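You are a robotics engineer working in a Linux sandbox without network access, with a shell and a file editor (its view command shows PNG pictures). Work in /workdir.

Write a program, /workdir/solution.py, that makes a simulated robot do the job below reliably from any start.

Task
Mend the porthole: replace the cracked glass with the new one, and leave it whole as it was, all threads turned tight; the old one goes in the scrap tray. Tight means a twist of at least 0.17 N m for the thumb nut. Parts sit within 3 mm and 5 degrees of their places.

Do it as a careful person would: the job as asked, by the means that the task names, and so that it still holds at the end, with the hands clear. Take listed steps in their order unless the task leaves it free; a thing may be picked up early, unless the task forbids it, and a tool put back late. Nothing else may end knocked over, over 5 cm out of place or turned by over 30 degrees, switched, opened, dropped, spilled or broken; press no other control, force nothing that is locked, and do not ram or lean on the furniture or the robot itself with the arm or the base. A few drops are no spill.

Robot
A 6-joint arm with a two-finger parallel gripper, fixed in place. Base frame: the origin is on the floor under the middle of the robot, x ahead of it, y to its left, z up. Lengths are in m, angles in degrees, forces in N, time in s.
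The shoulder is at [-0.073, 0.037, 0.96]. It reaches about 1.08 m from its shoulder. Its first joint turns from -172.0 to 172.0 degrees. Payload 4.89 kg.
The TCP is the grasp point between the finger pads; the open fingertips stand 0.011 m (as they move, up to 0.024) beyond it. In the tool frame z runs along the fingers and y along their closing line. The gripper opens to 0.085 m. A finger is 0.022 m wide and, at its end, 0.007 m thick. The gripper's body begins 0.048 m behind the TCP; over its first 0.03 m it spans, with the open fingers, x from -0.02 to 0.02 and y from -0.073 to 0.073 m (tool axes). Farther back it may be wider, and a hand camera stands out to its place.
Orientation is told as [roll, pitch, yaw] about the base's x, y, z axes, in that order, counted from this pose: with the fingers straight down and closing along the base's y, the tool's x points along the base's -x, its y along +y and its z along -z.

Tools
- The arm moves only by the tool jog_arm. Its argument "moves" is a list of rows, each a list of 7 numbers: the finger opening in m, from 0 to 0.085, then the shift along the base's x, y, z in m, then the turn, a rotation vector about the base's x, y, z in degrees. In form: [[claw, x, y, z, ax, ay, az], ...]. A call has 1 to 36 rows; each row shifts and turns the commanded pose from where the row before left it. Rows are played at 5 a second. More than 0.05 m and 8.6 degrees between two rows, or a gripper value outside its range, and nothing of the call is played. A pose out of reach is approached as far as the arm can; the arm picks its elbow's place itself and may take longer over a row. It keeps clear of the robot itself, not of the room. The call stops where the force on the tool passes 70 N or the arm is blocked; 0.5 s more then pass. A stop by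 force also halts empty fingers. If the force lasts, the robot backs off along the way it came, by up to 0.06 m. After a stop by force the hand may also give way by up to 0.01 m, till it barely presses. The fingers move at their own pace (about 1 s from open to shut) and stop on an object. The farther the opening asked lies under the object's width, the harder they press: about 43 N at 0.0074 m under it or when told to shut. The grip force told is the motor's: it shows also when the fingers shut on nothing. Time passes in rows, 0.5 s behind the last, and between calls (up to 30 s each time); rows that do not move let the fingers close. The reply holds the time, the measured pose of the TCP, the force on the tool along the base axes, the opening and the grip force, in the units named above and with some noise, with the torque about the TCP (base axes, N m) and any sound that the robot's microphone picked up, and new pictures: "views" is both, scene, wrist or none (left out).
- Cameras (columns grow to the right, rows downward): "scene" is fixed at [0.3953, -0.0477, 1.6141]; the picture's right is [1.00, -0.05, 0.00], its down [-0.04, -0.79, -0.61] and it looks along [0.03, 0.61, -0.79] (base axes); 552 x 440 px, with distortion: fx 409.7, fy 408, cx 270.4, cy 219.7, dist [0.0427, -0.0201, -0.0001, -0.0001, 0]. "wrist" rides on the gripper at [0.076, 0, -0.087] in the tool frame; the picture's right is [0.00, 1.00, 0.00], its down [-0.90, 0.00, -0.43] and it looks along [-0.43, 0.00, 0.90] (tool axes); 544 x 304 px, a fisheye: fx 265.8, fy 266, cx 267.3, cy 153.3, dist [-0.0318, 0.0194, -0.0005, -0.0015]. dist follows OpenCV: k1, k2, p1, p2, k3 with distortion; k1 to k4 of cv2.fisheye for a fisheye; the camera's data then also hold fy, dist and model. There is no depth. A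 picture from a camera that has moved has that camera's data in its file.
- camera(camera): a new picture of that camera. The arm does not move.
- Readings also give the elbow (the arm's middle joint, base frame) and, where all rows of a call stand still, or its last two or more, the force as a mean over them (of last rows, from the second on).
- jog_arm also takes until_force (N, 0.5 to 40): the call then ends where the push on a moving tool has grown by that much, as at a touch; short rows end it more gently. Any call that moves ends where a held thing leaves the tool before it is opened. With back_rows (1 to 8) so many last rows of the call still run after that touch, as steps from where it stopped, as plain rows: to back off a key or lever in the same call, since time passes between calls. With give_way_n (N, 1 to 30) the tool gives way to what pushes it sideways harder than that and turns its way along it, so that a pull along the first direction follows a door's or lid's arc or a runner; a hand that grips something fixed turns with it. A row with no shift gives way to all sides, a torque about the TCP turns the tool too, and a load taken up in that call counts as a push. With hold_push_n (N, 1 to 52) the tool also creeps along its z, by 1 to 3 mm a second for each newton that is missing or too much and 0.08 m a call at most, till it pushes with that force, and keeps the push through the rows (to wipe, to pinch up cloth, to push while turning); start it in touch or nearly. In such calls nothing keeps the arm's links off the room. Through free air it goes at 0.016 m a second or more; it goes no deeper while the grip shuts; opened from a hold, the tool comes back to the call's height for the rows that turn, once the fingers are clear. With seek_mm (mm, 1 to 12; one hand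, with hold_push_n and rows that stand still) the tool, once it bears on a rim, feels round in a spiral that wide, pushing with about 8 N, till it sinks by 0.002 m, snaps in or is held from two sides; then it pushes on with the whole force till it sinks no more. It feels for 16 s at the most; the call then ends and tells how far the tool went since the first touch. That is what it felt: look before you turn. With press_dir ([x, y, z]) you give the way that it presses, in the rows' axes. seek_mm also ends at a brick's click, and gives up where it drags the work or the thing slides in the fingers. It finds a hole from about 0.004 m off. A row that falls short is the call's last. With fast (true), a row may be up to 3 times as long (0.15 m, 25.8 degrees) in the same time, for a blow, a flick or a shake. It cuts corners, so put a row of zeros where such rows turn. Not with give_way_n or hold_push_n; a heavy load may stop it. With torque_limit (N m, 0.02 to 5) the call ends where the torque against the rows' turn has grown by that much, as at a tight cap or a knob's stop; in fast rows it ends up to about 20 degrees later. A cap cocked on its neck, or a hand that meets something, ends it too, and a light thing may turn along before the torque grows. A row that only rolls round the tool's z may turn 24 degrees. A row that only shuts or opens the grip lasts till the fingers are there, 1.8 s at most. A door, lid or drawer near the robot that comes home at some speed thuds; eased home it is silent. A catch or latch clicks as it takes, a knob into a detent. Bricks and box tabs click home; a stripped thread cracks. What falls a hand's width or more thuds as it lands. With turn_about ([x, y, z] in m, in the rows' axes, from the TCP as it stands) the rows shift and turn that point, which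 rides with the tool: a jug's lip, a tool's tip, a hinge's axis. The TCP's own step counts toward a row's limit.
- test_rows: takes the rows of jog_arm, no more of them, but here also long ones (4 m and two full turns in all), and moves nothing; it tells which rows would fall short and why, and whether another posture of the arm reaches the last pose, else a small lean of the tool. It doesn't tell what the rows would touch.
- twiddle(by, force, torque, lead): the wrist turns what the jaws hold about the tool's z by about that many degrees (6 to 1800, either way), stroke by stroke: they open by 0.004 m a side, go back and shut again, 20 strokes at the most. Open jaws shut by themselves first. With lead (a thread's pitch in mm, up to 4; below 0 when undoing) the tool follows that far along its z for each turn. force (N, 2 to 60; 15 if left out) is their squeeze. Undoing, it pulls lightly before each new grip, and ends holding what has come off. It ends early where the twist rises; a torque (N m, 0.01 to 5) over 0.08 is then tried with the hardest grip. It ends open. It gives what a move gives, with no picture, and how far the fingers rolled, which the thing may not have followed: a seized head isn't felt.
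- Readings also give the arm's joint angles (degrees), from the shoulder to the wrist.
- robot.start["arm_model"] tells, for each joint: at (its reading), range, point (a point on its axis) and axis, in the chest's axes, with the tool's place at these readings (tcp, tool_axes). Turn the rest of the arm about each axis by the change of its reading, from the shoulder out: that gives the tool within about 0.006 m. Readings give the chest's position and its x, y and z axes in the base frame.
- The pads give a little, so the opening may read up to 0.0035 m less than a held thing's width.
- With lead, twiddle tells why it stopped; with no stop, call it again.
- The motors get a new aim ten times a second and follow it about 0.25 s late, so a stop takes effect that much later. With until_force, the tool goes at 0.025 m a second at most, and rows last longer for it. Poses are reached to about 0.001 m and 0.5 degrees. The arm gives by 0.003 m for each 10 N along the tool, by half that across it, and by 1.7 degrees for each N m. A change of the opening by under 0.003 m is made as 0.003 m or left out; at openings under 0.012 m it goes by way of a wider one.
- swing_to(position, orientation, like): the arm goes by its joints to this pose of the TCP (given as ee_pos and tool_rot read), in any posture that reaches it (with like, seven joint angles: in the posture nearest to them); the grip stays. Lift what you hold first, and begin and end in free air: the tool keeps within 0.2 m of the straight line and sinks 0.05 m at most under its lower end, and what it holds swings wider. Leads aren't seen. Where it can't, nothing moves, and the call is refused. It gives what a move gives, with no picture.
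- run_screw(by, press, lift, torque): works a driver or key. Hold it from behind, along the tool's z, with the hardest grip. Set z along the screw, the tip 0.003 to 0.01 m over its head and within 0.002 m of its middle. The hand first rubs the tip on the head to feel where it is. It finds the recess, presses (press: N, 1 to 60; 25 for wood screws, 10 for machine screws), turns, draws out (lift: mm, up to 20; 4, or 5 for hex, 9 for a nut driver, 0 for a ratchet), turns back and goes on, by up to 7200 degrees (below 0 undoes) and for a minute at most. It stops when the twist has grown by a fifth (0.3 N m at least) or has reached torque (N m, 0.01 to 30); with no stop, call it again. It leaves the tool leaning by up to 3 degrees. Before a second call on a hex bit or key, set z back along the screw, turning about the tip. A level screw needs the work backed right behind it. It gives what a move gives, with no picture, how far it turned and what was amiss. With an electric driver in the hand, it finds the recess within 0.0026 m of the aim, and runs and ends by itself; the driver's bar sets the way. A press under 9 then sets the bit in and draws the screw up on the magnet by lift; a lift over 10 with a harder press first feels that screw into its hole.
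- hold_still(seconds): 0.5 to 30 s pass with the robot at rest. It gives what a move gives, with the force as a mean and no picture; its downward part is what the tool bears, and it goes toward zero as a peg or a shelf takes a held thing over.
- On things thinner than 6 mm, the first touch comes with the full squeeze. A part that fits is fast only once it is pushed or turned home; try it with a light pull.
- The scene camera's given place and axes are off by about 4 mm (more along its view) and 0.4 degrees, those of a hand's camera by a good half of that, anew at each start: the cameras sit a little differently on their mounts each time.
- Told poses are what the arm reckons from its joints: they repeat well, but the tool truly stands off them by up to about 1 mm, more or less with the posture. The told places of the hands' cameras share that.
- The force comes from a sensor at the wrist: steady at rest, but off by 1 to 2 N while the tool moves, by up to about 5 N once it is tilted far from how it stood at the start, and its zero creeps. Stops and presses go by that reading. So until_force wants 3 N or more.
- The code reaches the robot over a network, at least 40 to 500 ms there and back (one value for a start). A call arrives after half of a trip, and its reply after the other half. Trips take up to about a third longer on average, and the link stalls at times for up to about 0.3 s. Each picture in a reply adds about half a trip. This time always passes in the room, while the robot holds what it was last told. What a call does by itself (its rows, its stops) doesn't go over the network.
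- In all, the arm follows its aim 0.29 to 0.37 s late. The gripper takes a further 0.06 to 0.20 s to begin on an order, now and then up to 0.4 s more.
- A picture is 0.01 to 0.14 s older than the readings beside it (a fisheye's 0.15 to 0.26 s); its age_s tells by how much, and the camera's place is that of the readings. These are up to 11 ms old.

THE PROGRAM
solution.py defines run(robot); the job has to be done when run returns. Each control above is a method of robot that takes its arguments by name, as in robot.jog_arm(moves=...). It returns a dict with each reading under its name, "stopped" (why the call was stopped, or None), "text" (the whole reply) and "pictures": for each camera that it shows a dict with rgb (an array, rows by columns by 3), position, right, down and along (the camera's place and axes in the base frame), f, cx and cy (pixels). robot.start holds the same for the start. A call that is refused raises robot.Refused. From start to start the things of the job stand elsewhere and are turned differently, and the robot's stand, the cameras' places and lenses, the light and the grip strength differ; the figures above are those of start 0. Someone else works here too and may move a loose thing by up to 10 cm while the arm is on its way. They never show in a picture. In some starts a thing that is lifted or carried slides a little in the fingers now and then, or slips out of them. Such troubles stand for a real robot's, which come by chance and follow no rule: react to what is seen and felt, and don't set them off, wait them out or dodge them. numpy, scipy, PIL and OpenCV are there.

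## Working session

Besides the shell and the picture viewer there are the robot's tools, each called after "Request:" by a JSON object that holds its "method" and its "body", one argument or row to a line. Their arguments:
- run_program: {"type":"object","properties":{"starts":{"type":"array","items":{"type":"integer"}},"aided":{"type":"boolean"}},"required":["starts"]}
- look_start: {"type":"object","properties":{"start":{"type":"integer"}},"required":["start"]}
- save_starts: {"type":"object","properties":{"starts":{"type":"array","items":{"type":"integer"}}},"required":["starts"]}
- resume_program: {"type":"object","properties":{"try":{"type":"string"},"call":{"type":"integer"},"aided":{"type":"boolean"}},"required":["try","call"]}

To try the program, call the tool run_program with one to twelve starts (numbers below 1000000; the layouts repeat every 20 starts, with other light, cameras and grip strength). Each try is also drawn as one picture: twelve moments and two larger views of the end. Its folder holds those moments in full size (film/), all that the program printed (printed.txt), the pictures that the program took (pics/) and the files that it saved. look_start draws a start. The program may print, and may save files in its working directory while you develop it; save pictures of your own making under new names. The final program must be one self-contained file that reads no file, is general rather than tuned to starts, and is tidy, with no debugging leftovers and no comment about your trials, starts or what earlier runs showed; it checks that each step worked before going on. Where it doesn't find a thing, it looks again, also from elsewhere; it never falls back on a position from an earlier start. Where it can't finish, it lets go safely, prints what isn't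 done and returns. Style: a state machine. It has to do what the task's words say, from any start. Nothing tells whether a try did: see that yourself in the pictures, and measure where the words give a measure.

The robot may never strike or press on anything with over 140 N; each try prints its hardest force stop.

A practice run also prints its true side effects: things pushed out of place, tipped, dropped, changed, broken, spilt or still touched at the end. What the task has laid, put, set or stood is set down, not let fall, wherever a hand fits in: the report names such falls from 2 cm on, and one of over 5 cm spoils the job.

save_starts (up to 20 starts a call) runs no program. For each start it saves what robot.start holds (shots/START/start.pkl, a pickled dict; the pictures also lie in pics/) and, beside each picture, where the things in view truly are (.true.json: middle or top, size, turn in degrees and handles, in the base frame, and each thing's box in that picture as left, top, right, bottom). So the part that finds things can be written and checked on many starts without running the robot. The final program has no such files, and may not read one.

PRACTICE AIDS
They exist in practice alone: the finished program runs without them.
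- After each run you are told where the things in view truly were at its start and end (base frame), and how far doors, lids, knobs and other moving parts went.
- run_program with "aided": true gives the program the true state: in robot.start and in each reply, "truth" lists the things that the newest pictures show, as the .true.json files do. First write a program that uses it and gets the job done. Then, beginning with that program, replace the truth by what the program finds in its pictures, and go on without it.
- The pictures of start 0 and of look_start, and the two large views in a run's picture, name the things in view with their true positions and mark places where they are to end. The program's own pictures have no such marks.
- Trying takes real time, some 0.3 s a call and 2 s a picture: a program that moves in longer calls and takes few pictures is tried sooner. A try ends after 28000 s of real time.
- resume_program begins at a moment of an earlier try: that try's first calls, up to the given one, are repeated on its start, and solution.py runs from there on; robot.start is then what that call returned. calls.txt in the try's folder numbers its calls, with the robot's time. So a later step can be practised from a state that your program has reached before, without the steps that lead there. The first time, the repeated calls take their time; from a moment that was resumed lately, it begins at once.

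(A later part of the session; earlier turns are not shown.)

```bash
cd /workdir && cat src/f_job.py && cat hooks.py && cat build.sh
```

```text
# ---------------------------------------------------------------------------------------------
# Turning the nuts
# ---------------------------------------------------------------------------------------------
THREAD = 6.0        # turns that a nut makes from its seat to the end of the stud's thread
PITCH = 0.001
SHORT = 0.36        # turns short of their seats from which the nuts are tightened by rounds
TIGHT = 0.17        # twist that the task asks for, in N m
FIRM = 0.30         # twist up to which the nuts are turned
HARD = 0.42         # twist up to which a nut is turned that is wedged short of tight
LOOSE_GRIP = 0.033  # opening at which the fingers swing round a nut without touching it


class Spanner:
    """Turns nuts on their studs in strokes of the wrist, and counts the turns."""

    def __init__(self, arm, bench):
        self.arm, self.bench = arm, bench
        self.turns_out = {nut: 0.0 for nut in bench.nuts}
        self.idle = 0.0     # what the wrist reads as twist while the fingers touch nothing

    def hand_at(self, nut):
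        """The hand's pose for turning a nut, at the present yaw."""
        place = apply(self.bench.frame.where @ nut.seat, nut.grip) + self.turns_out[nut] * PITCH * UP
        return pose(place, yaw_of(self.arm.aim))

    def go_to(self, nut, wrist):
        """Brings the open fingers round a nut, with the wrist at that angle."""
        arm = self.arm
        arm.opening = LOOSE_GRIP
        arm.move(*self.bench.travel(raised(self.hand_at(nut), 0.024)))
        arm.roll_wrist(wrist)
        if arm.feel(self.hand_at(nut), 6, 0.003):
            raise Mishap("the fingers met something on their way to the %s" % nut.name)
        self.idle += (arm.reading["wrist_torque"][2] - self.idle) / 2

    def swing_back(self, wrist):
        self.arm.opening = LOOSE_GRIP
        self.arm.play(self.arm.still() + self.arm.roll_rows(self.arm.wrist - wrist))

    def stroke(self, nut, angle, step=ROLL_STEP, **guards):
        """Grips a nut and turns it by an angle (below 0 tightens). Tells whether torque ended that."""
        arm, wrist = self.arm, self.arm.wrist
        rows = []
        if arm.opening != nut.squeeze:
            rows = arm.rows([self.hand_at(nut)], 0.004)
            arm.opening = nut.squeeze
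            rows += arm.still()
        stopped = arm.play(rows + arm.roll_rows(angle, step, PITCH * angle / 360), **guards)
        if abs(arm.width - nut.width) > 0.003:
            nut.fitted = False
            raise Mishap("the %s is not on its stud" % nut.name)
        self.turns_out[nut] = float(np.clip(self.turns_out[nut] + (wrist - arm.wrist) / 360, 0, THREAD))
        return stopped

    def comes_off(self):
        """Tries the gripped nut with a light pull."""
        return not self.arm.feel(raised(self.arm.aim, 0.004), 5)

    def let_go(self):
        self.arm.set_fingers(LOOSE_GRIP)
        self.arm.move(raised(self.arm.aim, 0.024))

    def undo(self, nut):
        """Turns a nut till it comes off; it is then in the fingers."""
        self.go_to(nut, WRIST_LIMIT)
        for _ in range(12):
            self.stroke(nut, self.arm.wrist + WRIST_LIMIT)
            if self.turns_out[nut] > THREAD - 0.8 and self.comes_off():
                self.turns_out[nut] = THREAD
                return
            self.swing_back(WRIST_LIMIT)
        raise Mishap("the %s does not come off" % nut.name)

    def catches(self, nut):
        """Gives a nut on the end of its stud the first strokes. Tells whether it then holds."""
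        self.stroke(nut, self.arm.wrist - WRIST_LIMIT, torque_limit=0.2)
        return not self.comes_off()

    def run_down(self, nut):
        """Turns a nut down to a little short of its seat."""
        for _ in range(12):
            if self.is_down(nut):
                return
            self.swing_back(-WRIST_LIMIT)
            angle = min(2 * WRIST_LIMIT, 360 * (self.turns_out[nut] - SHORT))
            self.stroke(nut, -angle, torque_limit=0.3)
        raise Mishap("the %s is stuck on its thread" % nut.name)

    def is_down(self, nut):
        return self.turns_out[nut] < SHORT + 0.03

    def strain(self, nut, angle, limit):
        """Turns a nut by an angle in small steps, or till it resists with the limit. Tells the
        greatest twist that was felt."""
        way, most = np.sign(angle), 0.0
        for _ in range(int(abs(angle) / 5)):
            self.stroke(nut, 5 * way)
            most = max(most, -way * (self.arm.reading["wrist_torque"][2] - self.idle))
            if most > limit:
                break
        return most

    def tighten(self, nut, angle, limit=FIRM):
        """Turns a nut on by up to that angle. Tells whether it is then firm."""
        self.go_to(nut, 0)
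        twist = self.strain(nut, -angle, limit)
        self.let_go()
        return twist > FIRM - 0.04

    def tighten_by_rounds(self, nuts):
        """Goes round and round the nuts, so that the parts under them are not drawn askew."""
        for _ in range(15):
            nuts = [nut for nut in nuts if not self.tighten(nut, 35)]
            if not nuts:
                return

    def loosen(self, nut, angle):
        self.go_to(nut, 0)
        self.strain(nut, angle, 2 * FIRM)
        self.let_go()

    def holds(self, nut):
        """Tries whether it takes the asked twist to start a nut back, and then makes it firm."""
        self.go_to(nut, 0)
        self.strain(nut, -40, FIRM)
        back = self.strain(nut, 30, TIGHT + 0.03)
        forth = self.strain(nut, -70, FIRM)
        self.let_go()
        return back > TIGHT + 0.03 and forth > FIRM - 0.04


# ---------------------------------------------------------------------------------------------
# The job, as a state machine. Each state looks, does one step, checks it and names the next
# state. After a mishap the hand is freed, and the same state starts again from what it then sees.
# ---------------------------------------------------------------------------------------------
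TIME_LIMIT = 5000
STEP_LIMIT = 200
STEPS = ("find porthole", "find tray", "find new glass", "remove nuts", "remove guard",
         "remove bezel", "remove gasket", "scrap old glass", "fit new glass", "fit gasket",
         "fit bezel", "fit guard", "fit nuts", "tighten nuts", "retighten nuts", "test nuts")


def title(state):
    return state.__name__.replace("_", " ")


class Job:
    def __init__(self, robot):
        self.arm = Arm(robot)
        self.bench = Bench(self.arm)
        self.handler = Handler(self.arm, self.bench)
        self.spanner = Spanner(self.arm, self.bench)
        self.mishaps = (Mishap, robot.Refused)
        self.to_remove, self.to_test = list(self.bench.nuts), list(self.bench.nuts)
        self.pending = None     # the last state that was entered, other than recover

    def run(self, state):
        for _ in range(STEP_LIMIT):
            if state != self.recover:
                self.pending = state
            if state is None or self.arm.reading["time"] > TIME_LIMIT:
                break
            try:
                state = state()
            except self.mishaps as mishap:
                print("%s: %s" % (title(state), mishap))
                if isinstance(mishap, Dropped):
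                    self.handler.part_with()
                state = self.recover
        self.finish()

    def finish(self):
        if self.pending is None:
            print("Done: the porthole has its new glass and is tight; the old glass is in the tray.")
        else:
            print("Not done: " + ", ".join(STEPS[STEPS.index(title(self.pending)):]))
        try:
            self.free_hand()
            clear = pose(pulled_in(self.arm.aim[:3, 3], 0.85), yaw_of(self.arm.aim))
            clear[2, 3] = TABLE + 0.22
            self.arm.move(*self.bench.travel(clear))
        except self.mishaps as mishap:
            print("The hand is not clear: %s" % mishap)

    def free_hand(self):
        """Ends with the fingers empty and drawn back; a part in them is set down first."""
        handler = self.handler
        if handler.held is not None:
            try:
                handler.lift()
                handler.park()
                return
            except Dropped:
                handler.part_with()
            except Mishap:
                if handler.held is not None:
                    self.arm.feel(raised(self.arm.aim, -0.1), 4)
        if handler.held is not None or self.arm.aim[2, 3] < TABLE + HOVER + 0.02:
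            handler.release()

    def put_aside(self, part):
        """One step towards having a part lie flat beside the frame. Tells whether it does."""
        self.bench.look_at(part)
        if self.bench.lies_aside(part):
            return True
        if not part.fitted:
            self.bench.shun(part)
        if isinstance(part, Nut) and part.fitted:
            self.spanner.undo(part)
            self.handler.held, self.handler.grip, part.fitted = part, pose(-np.array(part.grip)), False
            self.handler.lift()
        else:
            self.handler.take(part)
        self.handler.park()
        return False

    def fit(self, part, tolerance):
        """Takes a part that has just been looked at, and sets it on its seat."""
        self.handler.take(part)
        if self.handler.insert(part.seat, tolerance, yaw_of(self.bench.frame.where)) < -0.002:
            raise Mishap("the %s finds nothing to rest on" % part.name)
        self.handler.release()
        if not self.bench.sits_right(part):
            raise Mishap("the %s does not sit right" % part.name)

    # -- States ----------------------------------------------------------------------------------
    def recover(self):
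        self.free_hand()
        if self.bench.surveys:
            self.bench.check(self.bench.frame)
        return self.pending

    def find_porthole(self):
        self.bench.discover()
        self.bench.calibrate()
        return self.find_tray

    def find_tray(self):
        self.bench.survey()
        if self.bench.tray.where is None:
            raise Mishap("the scrap tray is not to be found")
        return self.find_new_glass

    def find_new_glass(self):
        self.bench.locate(self.bench.new_glass)
        return self.remove_nuts

    def remove_nuts(self):
        if self.put_aside(self.to_remove[0]):
            self.to_remove.pop(0)
        return self.remove_nuts if self.to_remove else self.remove_guard

    def remove_guard(self):
        if self.bench.guard.fitted:
            self.bench.survey()
        return self.remove_bezel if self.put_aside(self.bench.guard) else self.remove_guard

    def remove_bezel(self):
        if not self.put_aside(self.bench.bezel):
            return self.remove_bezel
        self.bench.gasket.fitted = False
        if not self.bench.gasket_clings():
            return self.remove_gasket
        self.bench.gasket.where = None
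        return self.scrap_old_glass

    def remove_gasket(self):
        return self.scrap_old_glass if self.put_aside(self.bench.gasket) else self.remove_gasket

    def scrap_old_glass(self):
        bench, handler = self.bench, self.handler
        glass, tray = bench.old_glass, bench.tray
        bench.check(tray)
        bench.look_at(glass)
        inside = np.linalg.inv(tray.where) @ glass.where
        if np.all(np.abs(inside[:3, 3]) < (0.04, 0.045, 0.012)):
            glass.holder, glass.seat, glass.fitted = tray, inside, True
            return self.fit_new_glass
        handler.take(glass)
        middle = tray.where[:3, 3] + tray.floor * UP
        options = [(50 * inward + abs(pitch) / 8,
                    handler.resting(middle - polar(inward, yaw), yaw, pitch))
                   for yaw in yaw_of(tray.where) + np.arange(0, 360, 90)
                   for inward in (0, 0.012, 0.022) for pitch in (0, -8, -15)]
        handler.set_down(handler.choose(options, glass))
        return self.scrap_old_glass

    def fit_new_glass(self):
        self.bench.look_at(self.bench.new_glass)
        self.fit(self.bench.new_glass, 0.0022)
        return self.fit_bezel if self.bench.gasket.where is None else self.fit_gasket

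    def fit_gasket(self):
        bench, gasket = self.bench, self.bench.gasket
        bench.look_at(gasket)
        if apart(gasket.where, bench.frame.where @ gasket.seat) > 0.005 or not bench.sits_right(gasket):
            self.fit(gasket, 0.0037)
        return self.fit_bezel

    def fit_bezel(self):
        bench = self.bench
        if not self.put_aside(bench.bezel):
            return self.fit_bezel
        if bench.gasket_clings():
            bench.gasket.where = raised(bench.bezel.where, -Bezel.belly)
        elif not bench.gasket.fitted:
            return self.fit_gasket
        bench.gasket.fitted = False
        self.fit(bench.bezel, 0.003)
        bench.gasket.fitted = True
        return self.fit_guard

    def fit_guard(self):
        self.bench.look_at(self.bench.guard)
        self.fit(self.bench.guard, 0.003)
        return self.fit_nuts

    def fit_nuts(self):
        arm, bench, handler, spanner = self.arm, self.bench, self.handler, self.spanner
        nut = next((nut for nut in bench.nuts if not (nut.fitted and spanner.is_down(nut))), None)
        if nut is None:
            return self.tighten_nuts
        bench.look_at(nut)
        if nut.fitted:
            spanner.go_to(nut, -WRIST_LIMIT)
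        elif tilt_of(nut.where) > 1:
            handler.take(nut)
            handler.park()
            return self.fit_nuts
        else:
            handler.take(nut)
            start = raised(nut.seat, THREAD * PITCH)
            handler.insert(start, 0.0018, arm.heading(apply(bench.frame.where, start[:3, 3])) + 155)
            spanner.turns_out[nut] = THREAD
        if spanner.turns_out[nut] > THREAD - 0.5 and not spanner.catches(nut):
            handler.held, handler.grip, nut.fitted = nut, pose(-np.array(nut.grip)), False
            raise Mishap("the thread of the %s did not catch" % nut.name)
        handler.held, nut.fitted = None, True
        spanner.run_down(nut)
        spanner.let_go()
        bench.check(bench.frame)
        return self.fit_nuts

    def tighten_nuts(self):
        self.spanner.tighten_by_rounds(self.bench.nuts)
        return self.test_nuts

    def test_nuts(self):
        """Ends the job when all the nuts hold, one after the other."""
        self.bench.check(self.bench.frame)
        for _ in range(len(self.to_test)):
            if not self.spanner.holds(self.to_test[0]):
                print("test nuts: the %s is not yet tight" % self.to_test[0].name)
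                return self.retighten_nuts
            self.to_test[0].attempts = 0
            self.to_test.append(self.to_test.pop(0))
        return None

    def retighten_nuts(self):
        """A nut that is only wedged gets room when the others are eased, by more each time."""
        spanner, (weak, *others) = self.spanner, self.to_test
        for nut in others:
            spanner.loosen(nut, min(35 + 20 * weak.attempts, 95))
        spanner.tighten(weak, 35, HARD)
        weak.attempts += 1
        for nut in others:
            spanner.tighten(nut, 20)
        spanner.tighten_by_rounds(self.to_test)
        return self.test_nuts


def run(robot):
    job = Job(robot)
    job.run(job.find_porthole)


# ---- development hooks (never part of the final program) ----
import pickle as _pk, builtins as _b, traceback as _tb, time as _t, sys as _sys
_LOG = open("log.txt", "w", buffering=1)
_NOTES = []
_ST = {"n": 0, "calls": 0, "truth": [], "t": 0, "seen": {}, "stop": None, "resume": None}
def _log(*a): _b.print(*a, file=_LOG)
def print(*a):
    _log("## t=%.0f" % _ST["t"], *a)
    _NOTES.append("%.0f " % _ST["t"] + " ".join(map(str, a))[:60])
def _f(T): return "[%.1f %.1f %.1f y%.1f t%.1f]" % (*(1000 * T[:3, 3]), yaw_of(T), tilt_of(T)) if T is not None else "None"
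def _nuts():
    b = _ST["job"].bench
    if _ST["job"].pending is None or _ST["job"].pending.__name__ not in ("tighten_nuts", "retighten_nuts", "test_nuts"): return
    ts = [min([t for t in _ST["truth"] if t["name"] == "thumb nut"], key=lambda t: np.linalg.norm(np.array(t["centre"]) - n.where[:3, 3])) for n in b.nuts]
    _log("NUTS", ["%d z%.0f" % (t["yaw"], 1000 * t["centre"][2]) for t in ts], [round(1000 * t["centre"][2]) for t in _ST["truth"] if t["name"] in ("porthole guard", "porthole gasket")], [round(360 * x) for x in _ST["job"].spanner.turns_out.values()])
_ST["nuts"] = _nuts
_CENTRES = np.array([[0.502, 0.466], [0.531, 0.366], [0.573, 0.47], [0.708, 0.563], [0.678, 0.577], [0.473, 0.475], [0.567, 0.465], [0.481, 0.461], [0.722, 0.415], [0.623, 0.471], [0.708, 0.461], [0.533, 0.475], [0.641, 0.427], [0.465, 0.461], [0.626, 0.568], [0.637, 0.472], [0.592, 0.374], [0.616, 0.567], [0.681, 0.416], [0.511, 0.456]])
def _layout(): return int(np.linalg.norm(_CENTRES - _ST["job"].bench.frame.where[:2, 3], axis=1).argmin())
class _Robot:
    def __init__(s, r): s.r = r; s.start = r.start; s.Refused = r.Refused; s.note(r.start)
    def note(s, o):
        for t in o.get("truth") or []:
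            if t["name"] == "thumb nut" or "centre" not in t: continue
            old = _ST["seen"].get(t["name"]); _ST["seen"][t["name"]] = np.array(t["centre"])
            if old is not None and np.linalg.norm(old - t["centre"]) > 0.008 and t["name"] not in ("porthole guard", "porthole bezel", "porthole gasket", "cracked glass") and "plug" not in t["name"]: _log("JUMP", t["name"], old, t["centre"])
    def __getattr__(s, name):
        def call(**kw):
            o = getattr(s.r, name)(**kw); _ST["calls"] += 1
            if "ee_pos" in o:
                _ST["t"] = o["time"]; _ST.setdefault("tz", []).append(round(100 * o["wrist_torque"][2]))
                g = " ".join("%s=%s" % (k, v) for k, v in kw.items() if k not in ("moves", "views"))
                _log("  c%d t=%.1f n=%d %s" % (_ST["calls"], o["time"], len(kw.get("moves", [])), g), o["ee_pos"], o["tool_rot"], "F", o["ft_force"], "Tz", o["wrist_torque"][2], "w", o["width"], o["grip_force"], "q7", o["joint angles"][6], (o["stopped"] or "")[:50], *[l for l in o["text"].split("\n") if "sound" in l or "heard" in l])
            if o.get("pictures"):
                if o.get("truth"): _ST["truth"] = o["truth"]; s.note(o); _ST["nuts"]()
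                o["mount"] = _ST["job"].arm.mount
                _pk.dump(o, open("%03d.pkl" % _ST["n"], "wb")); _log("  pic", _ST["n"]); _ST["n"] += 1
            return o
        return call
_NAMES = {"cracked glass": "cracked glass", "new glass": "glass", "gasket": "porthole gasket", "bezel": "porthole bezel", "guard": "porthole guard", "frame": "porthole frame", "scrap tray": "scrap tray", "board": "porthole parts board"}
def _true(thing, T):
    c = [t for t in _ST["truth"] if t["name"] == _NAMES.get(thing.name, "thumb nut")]
    if not c or T is None: return ""
    def mid(t): return np.array(t["centre"]) - (polar(0.01175, t["yaw"] + 90) if thing.name in ("bezel", "guard") else 0)
    t = min(c, key=lambda t: np.linalg.norm(mid(t) - T[:3, 3]))
    return "err %s tilt %s" % (np.round(1000 * (apply(T, (0, 0, t["size"][2] / 2)) - mid(t)), 1).tolist(), t["tilt"])
def _wrap(cls, name, after):
    f = getattr(cls, name)
    def g(self, *a, **k):
        r = f(self, *a, **k); _log(name.upper(), after(self, r, *a)); return r
    g.__name__ = name; setattr(cls, name, g)
_wrap(Bench, "spot", lambda s, r, th, v, c, rad: "%s r=%.2f %s %.2f %s" % (th.name, rad, _f(r[0]), r[1], _true(th, r[0])))
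_wrap(Bench, "candidates", lambda s, r, p, v, c, rad: "%s r=%.2f " % (p.name, rad) + " ".join("%s %.2f" % (_f(w), a) for w, a in r[:3]))
_wrap(Bench, "locate", lambda s, r, p: "%s %s %s" % (p.name, _f(p.where), _true(p, p.where)))
_wrap(Bench, "calibrate", lambda s, r: "%s %s %s" % (np.round(s.arm.mount[:3, 3] * 1000, 1), _f(s.frame.where), _true(s.frame, s.frame.where)))
_wrap(Bench, "survey", lambda s, r: _pk.dump((s.spots[0, 0], s.bare, s.unknown), open("map%d.pk" % s.surveys, "wb")))
_wrap(Handler, "lower", lambda s, r, g, b: "%s %.1f" % (s.held.name, 1000 * r))
_wrap(Handler, "choose", lambda s, r, *a: _f(r))
def _sight(self, view, f=Handler.sight_grip):
    a = self.grip; f(self, view)
    _log("SIGHT_GRIP", self.held.name, _f(a), _true(self.held, view.hand @ a), "->", _f(self.grip), _true(self.held, view.hand @ self.grip))
Handler.sight_grip = _sight
_wrap(Handler, "drag", lambda s, r, p: p.name)
_wrap(Bench, "changes", lambda s, r: "")
def _strain(self, nut, angle, limit, f=Spanner.strain):
    _ST["tz"] = []; r = f(self, nut, angle, limit)
    _log("STRAIN", nut.name, angle, "idle %.2f most %.2f:" % (self.idle, r), *_ST["tz"]); return r
Spanner.strain = _strain
TIME_LIMIT = 2100
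def _snapshot(job, name):
    b = job.bench; things = [b.frame, b.tray, b.board, *b.parts]
    return dict(state=name, where=[t.where for t in things], parts=[(p.fitted, p.seat, p.holder is b.tray) for p in b.parts], mount=job.arm.mount, aim=job.arm.aim, opening=job.arm.opening,
                maps=(b.spots, b.bare, b.unknown, b.surveys), turns=[job.spanner.turns_out[n] for n in b.nuts], left=len(job.to_remove))
def _restore(job, d):
    b = job.bench
    for t, w in zip([b.frame, b.tray, b.board, *b.parts], d["where"]): t.where = w
    for p, (f, s, h) in zip(b.parts, d["parts"]): p.fitted, p.seat, p.holder = f, s, b.tray if h else b.frame
    job.arm.mount, job.arm.aim, job.arm.opening = d["mount"], d["aim"], d["opening"]
    b.spots, b.bare, b.unknown, b.surveys = d["maps"]
    for n, t in zip(b.nuts, d["turns"]): job.spanner.turns_out[n] = t
    job.to_remove = job.to_remove[3 - d["left"]:]
    return getattr(job, d["state"])
def _state(name):
    f = getattr(Job, name)
    def g(self):
        _log("== STATE", name, "t=%.0f call %d" % (_ST["t"], _ST["calls"]))
        if name != "recover" and _ST["calls"]: _pk.dump(_snapshot(self, name), open("state%d.pk" % _ST["calls"], "wb"))
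        if name == _ST["stop"]: return None
        return f(self)
    g.__name__ = name; setattr(Job, name, g)
for _n in [n for n in vars(Job) if n.startswith(("find_", "remove_", "scrap_", "fit_", "tighten_", "retighten_", "test_", "recover"))]: _state(_n)
def run(robot):
    if _ST["resume"]: robot.start["pictures"] = _pk.load(open(_ST["resume"].rsplit("/", 1)[0] + "/001.pkl", "rb"))["pictures"]
    job = _ST["job"] = Job(_Robot(robot))
    try: job.run(_restore(job, _pk.load(open(_ST["resume"], "rb"))) if _ST["resume"] else job.find_porthole)
    except Exception: _log(_tb.format_exc()); _NOTES.append(_tb.format_exc()[-400:])
    _b.print("cpu %.0f" % _t.process_time(), len(_NOTES), "notes;", _NOTES[-1])
cd /workdir; cat src/*.py > prog.py; cat prog.py hooks.py $1 > solution.py; python3 -c "import ast;ast.parse(open('solution.py').read())"; python3 -m pyflakes prog.py 2>/dev/null; wc -l prog.py
```

```bash
cd /workdir && cat src/c_arm.py src/e_hand.py
```

```text
# ---------------------------------------------------------------------------------------------
# The arm
# ---------------------------------------------------------------------------------------------
WIDE = 0.085
WRIST_LIMIT = 166
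ROLL_STEP = 23.8


class Mishap(Exception):
    """A step went wrong in a way that a new attempt may put right."""


class Dropped(Mishap):
    """The held part left the fingers."""


class Cramped(Mishap):
    """There is no room for the hand."""


class OutOfReach(Mishap):
    """The arm went only as far as it could."""


def raised(matrix, height):
    return pose((0, 0, height)) @ matrix


def bearing(place):
    return np.degrees(np.arctan2(place[1], place[0]))


def between(start, end, turn, count):
    """Poses that lead in equal steps from start to end while turning so far about the upright."""
    leans = [Rotation.from_matrix((matrix @ pose(yaw=-yaw_of(matrix)))[:3, :3]).as_rotvec()
             for matrix in (start, end)]
    return [nudged(pose(start[:3, 3] + (end - start)[:3, 3] * part, yaw_of(start) + turn * part),
                   np.r_[0, 0, 0, leans[0] + (leans[1] - leans[0]) * part])
            for part in np.arange(1, count + 1) / count]


def hand_points(opening):
    """Points that fill the fingers, the gripper's body and its camera, in the hand's axes."""
    body = [box((-0.02, 0.02), (-0.073, 0.073), (0.048, 0.078)),
            box((-0.04, 0.04), (-0.06, 0.06), (0.078, 0.14)),
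            box((-0.06, 0.06), (-0.06, 0.06), (0.14, 0.3)),
            box((-0.1, -0.04), (-0.03, 0.03), (0.075, 0.11))]
    points = []
    for block in finger_blocks(opening) + body:
        shares = box(*[np.linspace(0, 1, count) for count in (6, 6, 6)])
        weights = np.abs(1 - shares[:, None] - box((0, 1), (0, 1), (0, 1))).prod(-1)
        points.append(weights @ block)
    return np.vstack(points)


class Arm:
    """Moves the hand, and keeps track of its aim, the pose that was last commanded."""

    def __init__(self, robot):
        self.robot = robot
        self.reading = robot.start
        self.opening = WIDE
        self.aim = self.hand
        self.mount = np.linalg.inv(self.hand) @ told_camera(self.reading["pictures"]["wrist"])

    @property
    def hand(self):
        return pose(self.reading["ee_pos"], *self.reading["tool_rot"][::-1])

    @property
    def wrist(self):
        return self.reading["joint angles"][6]

    @property
    def width(self):
        return self.reading["width"]

    def heading(self, place):
        """The yaw at which the wrist is in the middle of its range when the hand is at a place."""
        return self.reading["joint angles"][0] + wrap(bearing(place) - bearing(self.reading["ee_pos"]))

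    def turn_to(self, goal):
        """The turn about the upright that reaches a pose within the wrist's range."""
        now = self.reading["joint angles"][0] - self.wrist
        now += wrap(yaw_of(self.aim) - now)
        middle = self.heading(goal[:3, 3])
        return middle + wrap(yaw_of(goal) - middle) - now

    def rows(self, goals, step, swing=8.3):
        start, turned, path = self.aim, 0.0, [self.aim]
        for goal in goals:
            turn = self.turn_to(goal) - turned
            lean = np.degrees(np.linalg.norm(goal[:3, 2] - start[:3, 2]))
            count = max(np.linalg.norm((goal - start)[:3, 3]) / step, (abs(turn) + 1.2 * lean) / swing)
            path += between(start, goal, turn, max(1, int(np.ceil(count))))
            start, turned = goal, turned + turn
        path = np.array(path)
        shifts = np.diff(np.round(path[:, :3, 3], 4), axis=0)
        turns = Rotation.from_matrix(path[1:, :3, :3] @ path[:-1, :3, :3].transpose(0, 2, 1))
        return np.c_[np.full(len(shifts), self.opening), shifts, turns.as_rotvec(degrees=True)].tolist()

    def still(self, count=1):
        return [[self.opening, 0, 0, 0, 0, 0, 0]] * count

    def play(self, rows, views="none", **guards):
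        """Plays rows, and tells whether a guard on force or torque ended them early."""
        for first in range(0, len(rows), 36):
            last = first + 36 >= len(rows)
            self.reading = self.robot.jog_arm(moves=rows[first:first + 36],
                                              views=views if last else "none", **guards)
            stopped = self.reading["stopped"]
            short = "out of reach" in self.reading["text"]
            for row in rows[first:first + 36]:
                self.aim = nudged(self.aim, np.r_[row[1:4], np.radians(row[4:])])
            if stopped or short:
                self.aim = self.hand
            if stopped and "left the tool" in stopped:
                raise Dropped("the held part slipped out of the fingers")
            if short:
                raise OutOfReach("a move fell short: out of reach")
            if stopped and not guards:
                raise Mishap("a move fell short: " + stopped)
            if stopped:
                return True
        return False

    def trim_aim(self):
        """In free air, what lasts of the gap between aim and hand is an error of the aim."""
        turn = Rotation.from_matrix(self.hand[:3, :3] @ self.aim[:3, :3].T).as_rotvec()
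        gap = np.r_[(self.hand - self.aim)[:3, 3], turn]
        self.aim = nudged(self.aim, gap * (1 if np.linalg.norm(gap[:3]) > 0.0015 else 0.3))

    def move(self, *goals, step=0.04):
        self.play(self.rows(goals, step))
        self.trim_aim()

    def feel(self, goal, force, step=0.002):
        """Moves slowly, and tells whether something resisted with that force on the way."""
        return self.play(self.rows([goal], step), until_force=force)

    def reaches(self, *goals):
        rows = self.rows(goals, 0.3, 30)
        return "fall short" not in self.robot.test_rows(moves=rows)["text"]

    def set_fingers(self, opening):
        self.opening = opening
        self.play(self.still())

    def roll_rows(self, angle, step=ROLL_STEP, rise=0.0):
        count = max(1, int(np.ceil(abs(angle) / step)))
        rises = np.diff(np.round(np.linspace(0, rise, count + 1), 4))
        return [[self.opening, 0, 0, float(up), 0, 0, angle / count] for up in rises]

    def roll_wrist(self, angle):
        """Turns the upright hand on the spot till the wrist joint stands at that angle."""
        self.play(self.roll_rows(self.wrist - angle))

    def look(self, *goals):
        """The wrist camera's view after the hand has come to rest at the last of the goals."""
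        self.play((self.rows(goals, 0.04) if goals else []) + self.still(2), views="wrist")
        self.trim_aim()
        return View(self.reading["pictures"]["wrist"], self.hand, self.mount, self.width)


# ---------------------------------------------------------------------------------------------
# Handling the parts
# ---------------------------------------------------------------------------------------------
GAP = 0.007             # how far a carried part keeps above what is under it
BACK_OFF = 0.032        # from how far the fingers come straight at a part, and how far they draw back
DRAG = 0.025            # how far a part is drawn when the fingers have no room round it
NUT_LEAN = (-25, 65)    # how far the hand can be pitched near the table, for its camera and body


def lean_of(grip):
    """By how much a part is pitched in the hand."""
    return np.degrees(np.arctan2(grip[0, 2], grip[2, 2]))


def righting_pitch(grip):
    """The hand's pitch that stands the held part upright, or else on its rim, and the tilt left."""
    for rest in (0, 90, -90):
        wanted = wrap(rest - lean_of(grip))
        pitch = np.clip(wanted, *NUT_LEAN)
        if abs(wanted - pitch) <= 12:
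            return pitch, abs(rest)
    return 0.0, 180


class Handler:
    """Takes, carries and sets down one part at a time."""

    def __init__(self, arm, bench):
        self.arm, self.bench = arm, bench
        self.held = None
        self.grip = None        # pose of the held part in the hand

    def surroundings(self, part):
        """The relief without the part, and without what may cling to it."""
        return self.bench.relief(part, self.bench.gasket if part is self.bench.bezel else None)

    def choose(self, options, part, margin=0.004, openings=None):
        """Of (cost, hand pose) pairs, the pose that is cheapest, clear of things and in reach.
        Failed attempts at the part bring in an element of chance."""
        relief = self.surroundings(part)
        points = np.vstack([hand_points(gap) for gap in openings or (part.opening, part.width)])
        ranked = []
        for cost, hand in options:
            twist = abs(wrap(yaw_of(hand) - self.arm.heading(hand[:3, 3])))
            filled = apply(hand, points)
            clearance = min(relief.clearance(filled),
                            self.bench.headroom(filled[points[:, 2] > 0.045]).min())
            if twist < (WRIST_LIMIT if tilt_of(hand) < 25 else 125) and clearance > -0.001:
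                cost += (twist / 150) ** 2 + 400 * max(0.0, margin - clearance)
                ranked.append((cost + part.attempts * RANDOM.random(), hand))
        for _, hand in sorted(ranked, key=lambda entry: entry[0])[:12]:
            if self.arm.reaches(hovering(hand @ pose(BACK_OFF * UP)), hand):
                return hand
        raise Cramped("the hand finds no room for the %s" % part.name)

    def grasps(self, part):
        """The ways to take a loose part, with their costs. Of a leaning part, the level width is
        the easiest to get at."""
        if isinstance(part, Nut) and tilt_of(part.where) > 1:
            return self.tumbled_grasps(part)
        facing = yaw_of(part.where if part.folds else self.bench.frame.where)
        options = []
        for spin in range(0, 360, 120 if part.folds else 15):
            for flip in (0, 180):
                hand = part.where @ pose(yaw=spin) @ pose(part.grip, flip)
                cost = abs(wrap(yaw_of(hand) - facing)) / 200 + 8 * abs(hand[2, 1])
                options += [(cost, hand), (cost + 3, hand @ pose(0.003 * UP))]
        return options

    @staticmethod
    def tumbled_grasps(nut):
        """The ways to take a nut across its rim. Those are cheapest from which it can be set down
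        nearest to upright; the others only serve to bring it into the open."""
        options = []
        for spin in range(0, 360, 15):
            closing = (nut.where @ pose(yaw=spin))[:3, 1]
            if abs(closing[2]) > 0.55:
                continue
            level = pose(apply(nut.where, nut.waist * UP), bearing(closing) - 90, 0,
                         np.degrees(np.arcsin(closing[2])))
            for pitch in (-15, 0, 15, 30, 45, 60):
                for depth in (0.019, 0.0215, 0.024):
                    hand = level @ pose(pitch=pitch) @ pose(depth * UP)
                    grip = np.linalg.inv(hand) @ nut.where
                    back, rest = righting_pitch(grip)
                    left = abs(wrap(lean_of(grip) + back)) - rest
                    options.append((rest / 20 + (tilt_of(hand) + abs(back)) / 100
                                    + abs(left) / 20 + 60 * depth, hand))
        return options

    def take(self, part):
        """Closes the fingers on a part that has just been looked at, and lifts it."""
        arm = self.arm
        try:
            if part.attempts % 3 == 2 and not part.fitted:
                raise Cramped("the %s cannot be taken where it lies" % part.name)
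            hand = part.where @ pose(part.grip) if part.fitted else self.choose(
                self.grasps(part), part, 0.002 if isinstance(part, Nut) else 0.004)
        except Cramped:
            self.drag(part)
            raise
        finally:
            part.attempts += 1
        arm.opening, part.fitted = part.opening, False
        arm.move(*self.bench.travel(hand @ pose(BACK_OFF * UP)))
        if arm.feel(hand, 6, 0.003) and np.linalg.norm((hand - arm.hand)[:3, 3]) > 0.0037:
            raise Mishap("the fingers met something on their way to the %s" % part.name)
        grip = np.linalg.inv(arm.hand) @ part.where
        aside = apply(grip, part.waist * UP)[1]
        grip[1, 3] += np.sign(aside) * part.grip[1] - aside
        arm.set_fingers(part.squeeze)
        if not -0.0045 < arm.width - part.width < 0.002:
            raise Mishap("the fingers did not close on the %s" % part.name)
        self.held, self.grip = part, grip
        self.lift()

    def drag(self, part):
        """Draws a part towards the open, with the shut fingertips pressing lightly on its top."""
        arm, relief = self.arm, self.surroundings(part)
        corners = apply(part.where, part.corners)
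        top = corners[corners[:, 2] > corners[:, 2].max() - 0.002].mean(0)

        def crowding(way):
            ahead = corners + np.linspace(0.2, 1, 5)[:, None, None] * polar(DRAG, way)
            heights = relief.height(ahead)
            return np.maximum(heights - ahead[..., 2], 0).mean() + 0.1 * heights.mean()

        way = min(RANDOM.uniform(0, 360, 12), key=crowding)
        options = [(100 * shift, pose(top + polar(shift, way, finger_reach(0)), yaw))
                   for shift in (0, 0.004, 0.008) for yaw in range(0, 360, 20)]
        hand = self.choose(options, part, 0.002, (0.0,))
        arm.opening = 0.0
        arm.move(*self.bench.travel(raised(hand, 0.012)))
        if arm.feel(raised(hand, -0.006), 4, 0.001):
            arm.feel(pose(polar(DRAG, way)) @ arm.aim, 7, 0.003)
        arm.move(raised(arm.aim, 0.02))

    def clear_height(self, hand, relief):
        """The height of the hand, at that place and turn, at which it and its part are clear."""
        part, where = self.held, hand @ self.grip
        corners = apply(where, part.corners) - part.belly * UP
        points = apply(hand, hand_points(part.width + 0.01))
        ground = relief.highest(apply(where, part.waist * UP), part.radius + 0.008)
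        rise = max(ground - corners[:, 2].min(), -relief.clearance(points),
                   -self.bench.headroom(np.vstack([corners, points])).min())
        return hand[2, 3] + rise + GAP

    def lift(self):
        """Raises the held part clear of what it rested on, or off the studs."""
        arm, part = self.arm, self.held
        rise = self.clear_height(arm.aim, self.surroundings(part)) - arm.aim[2, 3]
        if arm.feel(raised(arm.aim, max(rise, GAP)), 9, 0.003):
            self.release()
            raise Mishap("the %s does not come free" % part.name)

    def carry(self, goal):
        """Carries the held part low over the things on the table, till it is just above the goal."""
        arm, relief = self.arm, self.surroundings(self.held)
        turn, lean = arm.turn_to(goal), abs(tilt_of(goal) - tilt_of(arm.aim))
        count = int(max(apart(arm.aim, goal) / 0.012, (abs(turn) + lean) / 7)) + 1
        path = [arm.aim, *between(arm.aim, goal, turn, count)]
        heights = np.pad([self.clear_height(hand, relief) for hand in path], 1, "edge")
        heights = np.max([heights[:-2], heights[1:-1], heights[2:]], axis=0)
        path = [raised(hand, height - hand[2, 3]) for hand, height in zip(path, heights)]
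        if arm.play(arm.rows(path, 0.016), until_force=7 + lean / 20):
            raise Mishap("the %s met something on its way" % self.held.name)
        arm.trim_aim()
        self.check_held()

    def check_held(self):
        if self.arm.width < self.held.width - 0.0045:
            raise Dropped("the %s is no longer between the fingers" % self.held.name)

    def lower(self, goal, beyond):
        """Lowers the held part till it bears on something. Tells how far above the goal that is."""
        self.arm.feel(raised(goal, -beyond), 4, 0.0015)
        self.check_held()
        return self.arm.hand[2, 3] - goal[2, 3]

    def part_with(self):
        """Notes that the held part is out of the hand, somewhere near where it was held."""
        if self.held is not None:
            self.held.where = self.arm.hand @ self.grip
        self.held = None

    def release(self):
        """Opens the fingers a little and draws them straight back, as far as the arm reaches."""
        arm = self.arm
        opening = min(WIDE, arm.width + 0.012) if self.held is None else self.held.opening
        self.part_with()
        arm.set_fingers(opening)
        with contextlib.suppress(OutOfReach):
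            arm.move(arm.aim @ pose(BACK_OFF * UP), step=0.015)

    def resting(self, place, yaw, pitch):
        """The hand's pose at which the held part, or else a fingertip, rests on the level of a place."""
        part, hand = self.held, pose(yaw=yaw, pitch=pitch)
        where = hand @ self.grip
        fingers = apply(hand, np.vstack(finger_blocks(part.width)))
        hand[:2, 3] = place[:2] - apply(where, part.waist * UP)[:2]
        hand[2, 3] = place[2] - min(apply(where, part.corners)[:, 2].min(), fingers[:, 2].min())
        return hand

    def set_down(self, goal):
        self.carry(goal)
        self.lower(goal, 0.006)
        self.held.attempts = 0
        self.release()

    def park(self):
        """Sets the held part down on the bare table, upright if one turn of the hand can do that."""
        arm, part = self.arm, self.held
        part.where = arm.hand @ self.grip
        pitch, rest = righting_pitch(self.grip)
        spots = self.bench.free_spots(part, max(part.radius + 0.018, 0.034))
        spots = spots[:120:8] if abs(pitch) < 30 else spots[::1 + len(spots) // 40]
        relief, points = self.surroundings(part), hand_points(part.opening)
        options = []
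        for spot in spots:
            for turn in range(-180, 180, 20):
                yaw = yaw_of(arm.aim) + turn
                hand, opposite = (self.resting(spot, yaw + half, pitch) for half in (0, 180))
                twist = abs(wrap(yaw - arm.heading(spot)))
                if rest and (abs(twist - 90) > 25 or relief.clearance(apply(opposite, points)) < 0):
                    continue
                options.append((8 * apart(hand, arm.aim) + abs(turn) / 250, hand))
        self.set_down(self.choose(options, part, 0.001))

    def sight_grip(self, view):
        """Measures how the part sits in the fingers, in which it may have slid."""
        part, own = self.held, [view.in_hand()]
        near = refine(part.marks, self.grip, own, GRIPPED / 4)
        freedom = GRIPPED * ((1, 1, 0.05, 1, 0.05, 1) if isinstance(part, Nut) else 1)
        far = search(part.marks, scattered(self.grip[None], 3000, 1.5 * freedom), own, freedom)[0]
        self.grip = (far if far[1] > near[1] + 0.18 else near)[0]

    def seat_hand(self, seat, yaw):
        """The hand's pose that brings the held part to a seat; at that yaw if the part is round."""
        if self.held.folds:
            return seat @ np.linalg.inv(self.grip)
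        hand = pose(yaw=yaw, pitch=-lean_of(self.grip))
        hand[:3, 3] = seat[:3, 3] - (hand @ self.grip)[:3, 3]
        return hand

    def insert(self, seat, tolerance, yaw):
        """Brings the held part to a seat, given in the frame's axes, and lowers it home. Tells
        how far above the seat it came to rest."""
        arm, frame, part = self.arm, self.bench.frame, self.held
        goal = self.seat_hand(frame.where @ seat, yaw)
        for _ in range(3):
            self.carry(goal)
            view, before = arm.look(), goal
            self.sight_grip(view)
            if not self.bench.follow(frame, [view], least=0.002):
                raise Mishap("the frame is not where it was")
            goal = self.seat_hand(frame.where @ seat, yaw)
            if np.abs(goal - before)[:3, 3].max() < 0.003:
                break
        above = arm.aim[2, 3] - goal[2, 3]
        for shift in [np.zeros(3)] + [polar(0.0013, angle) for angle in (0, 180, 60, 240, 120, 300)]:
            aim = pose(shift) @ goal
            arm.move(raised(aim, above), step=0.004)
            height = self.lower(aim, 0.005)
            if height < tolerance:
                part.attempts = 0
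                return height
            above = height + 0.003
            arm.move(raised(arm.aim, 0.003), step=0.004)
        raise Mishap("the %s does not go home" % part.name)
```

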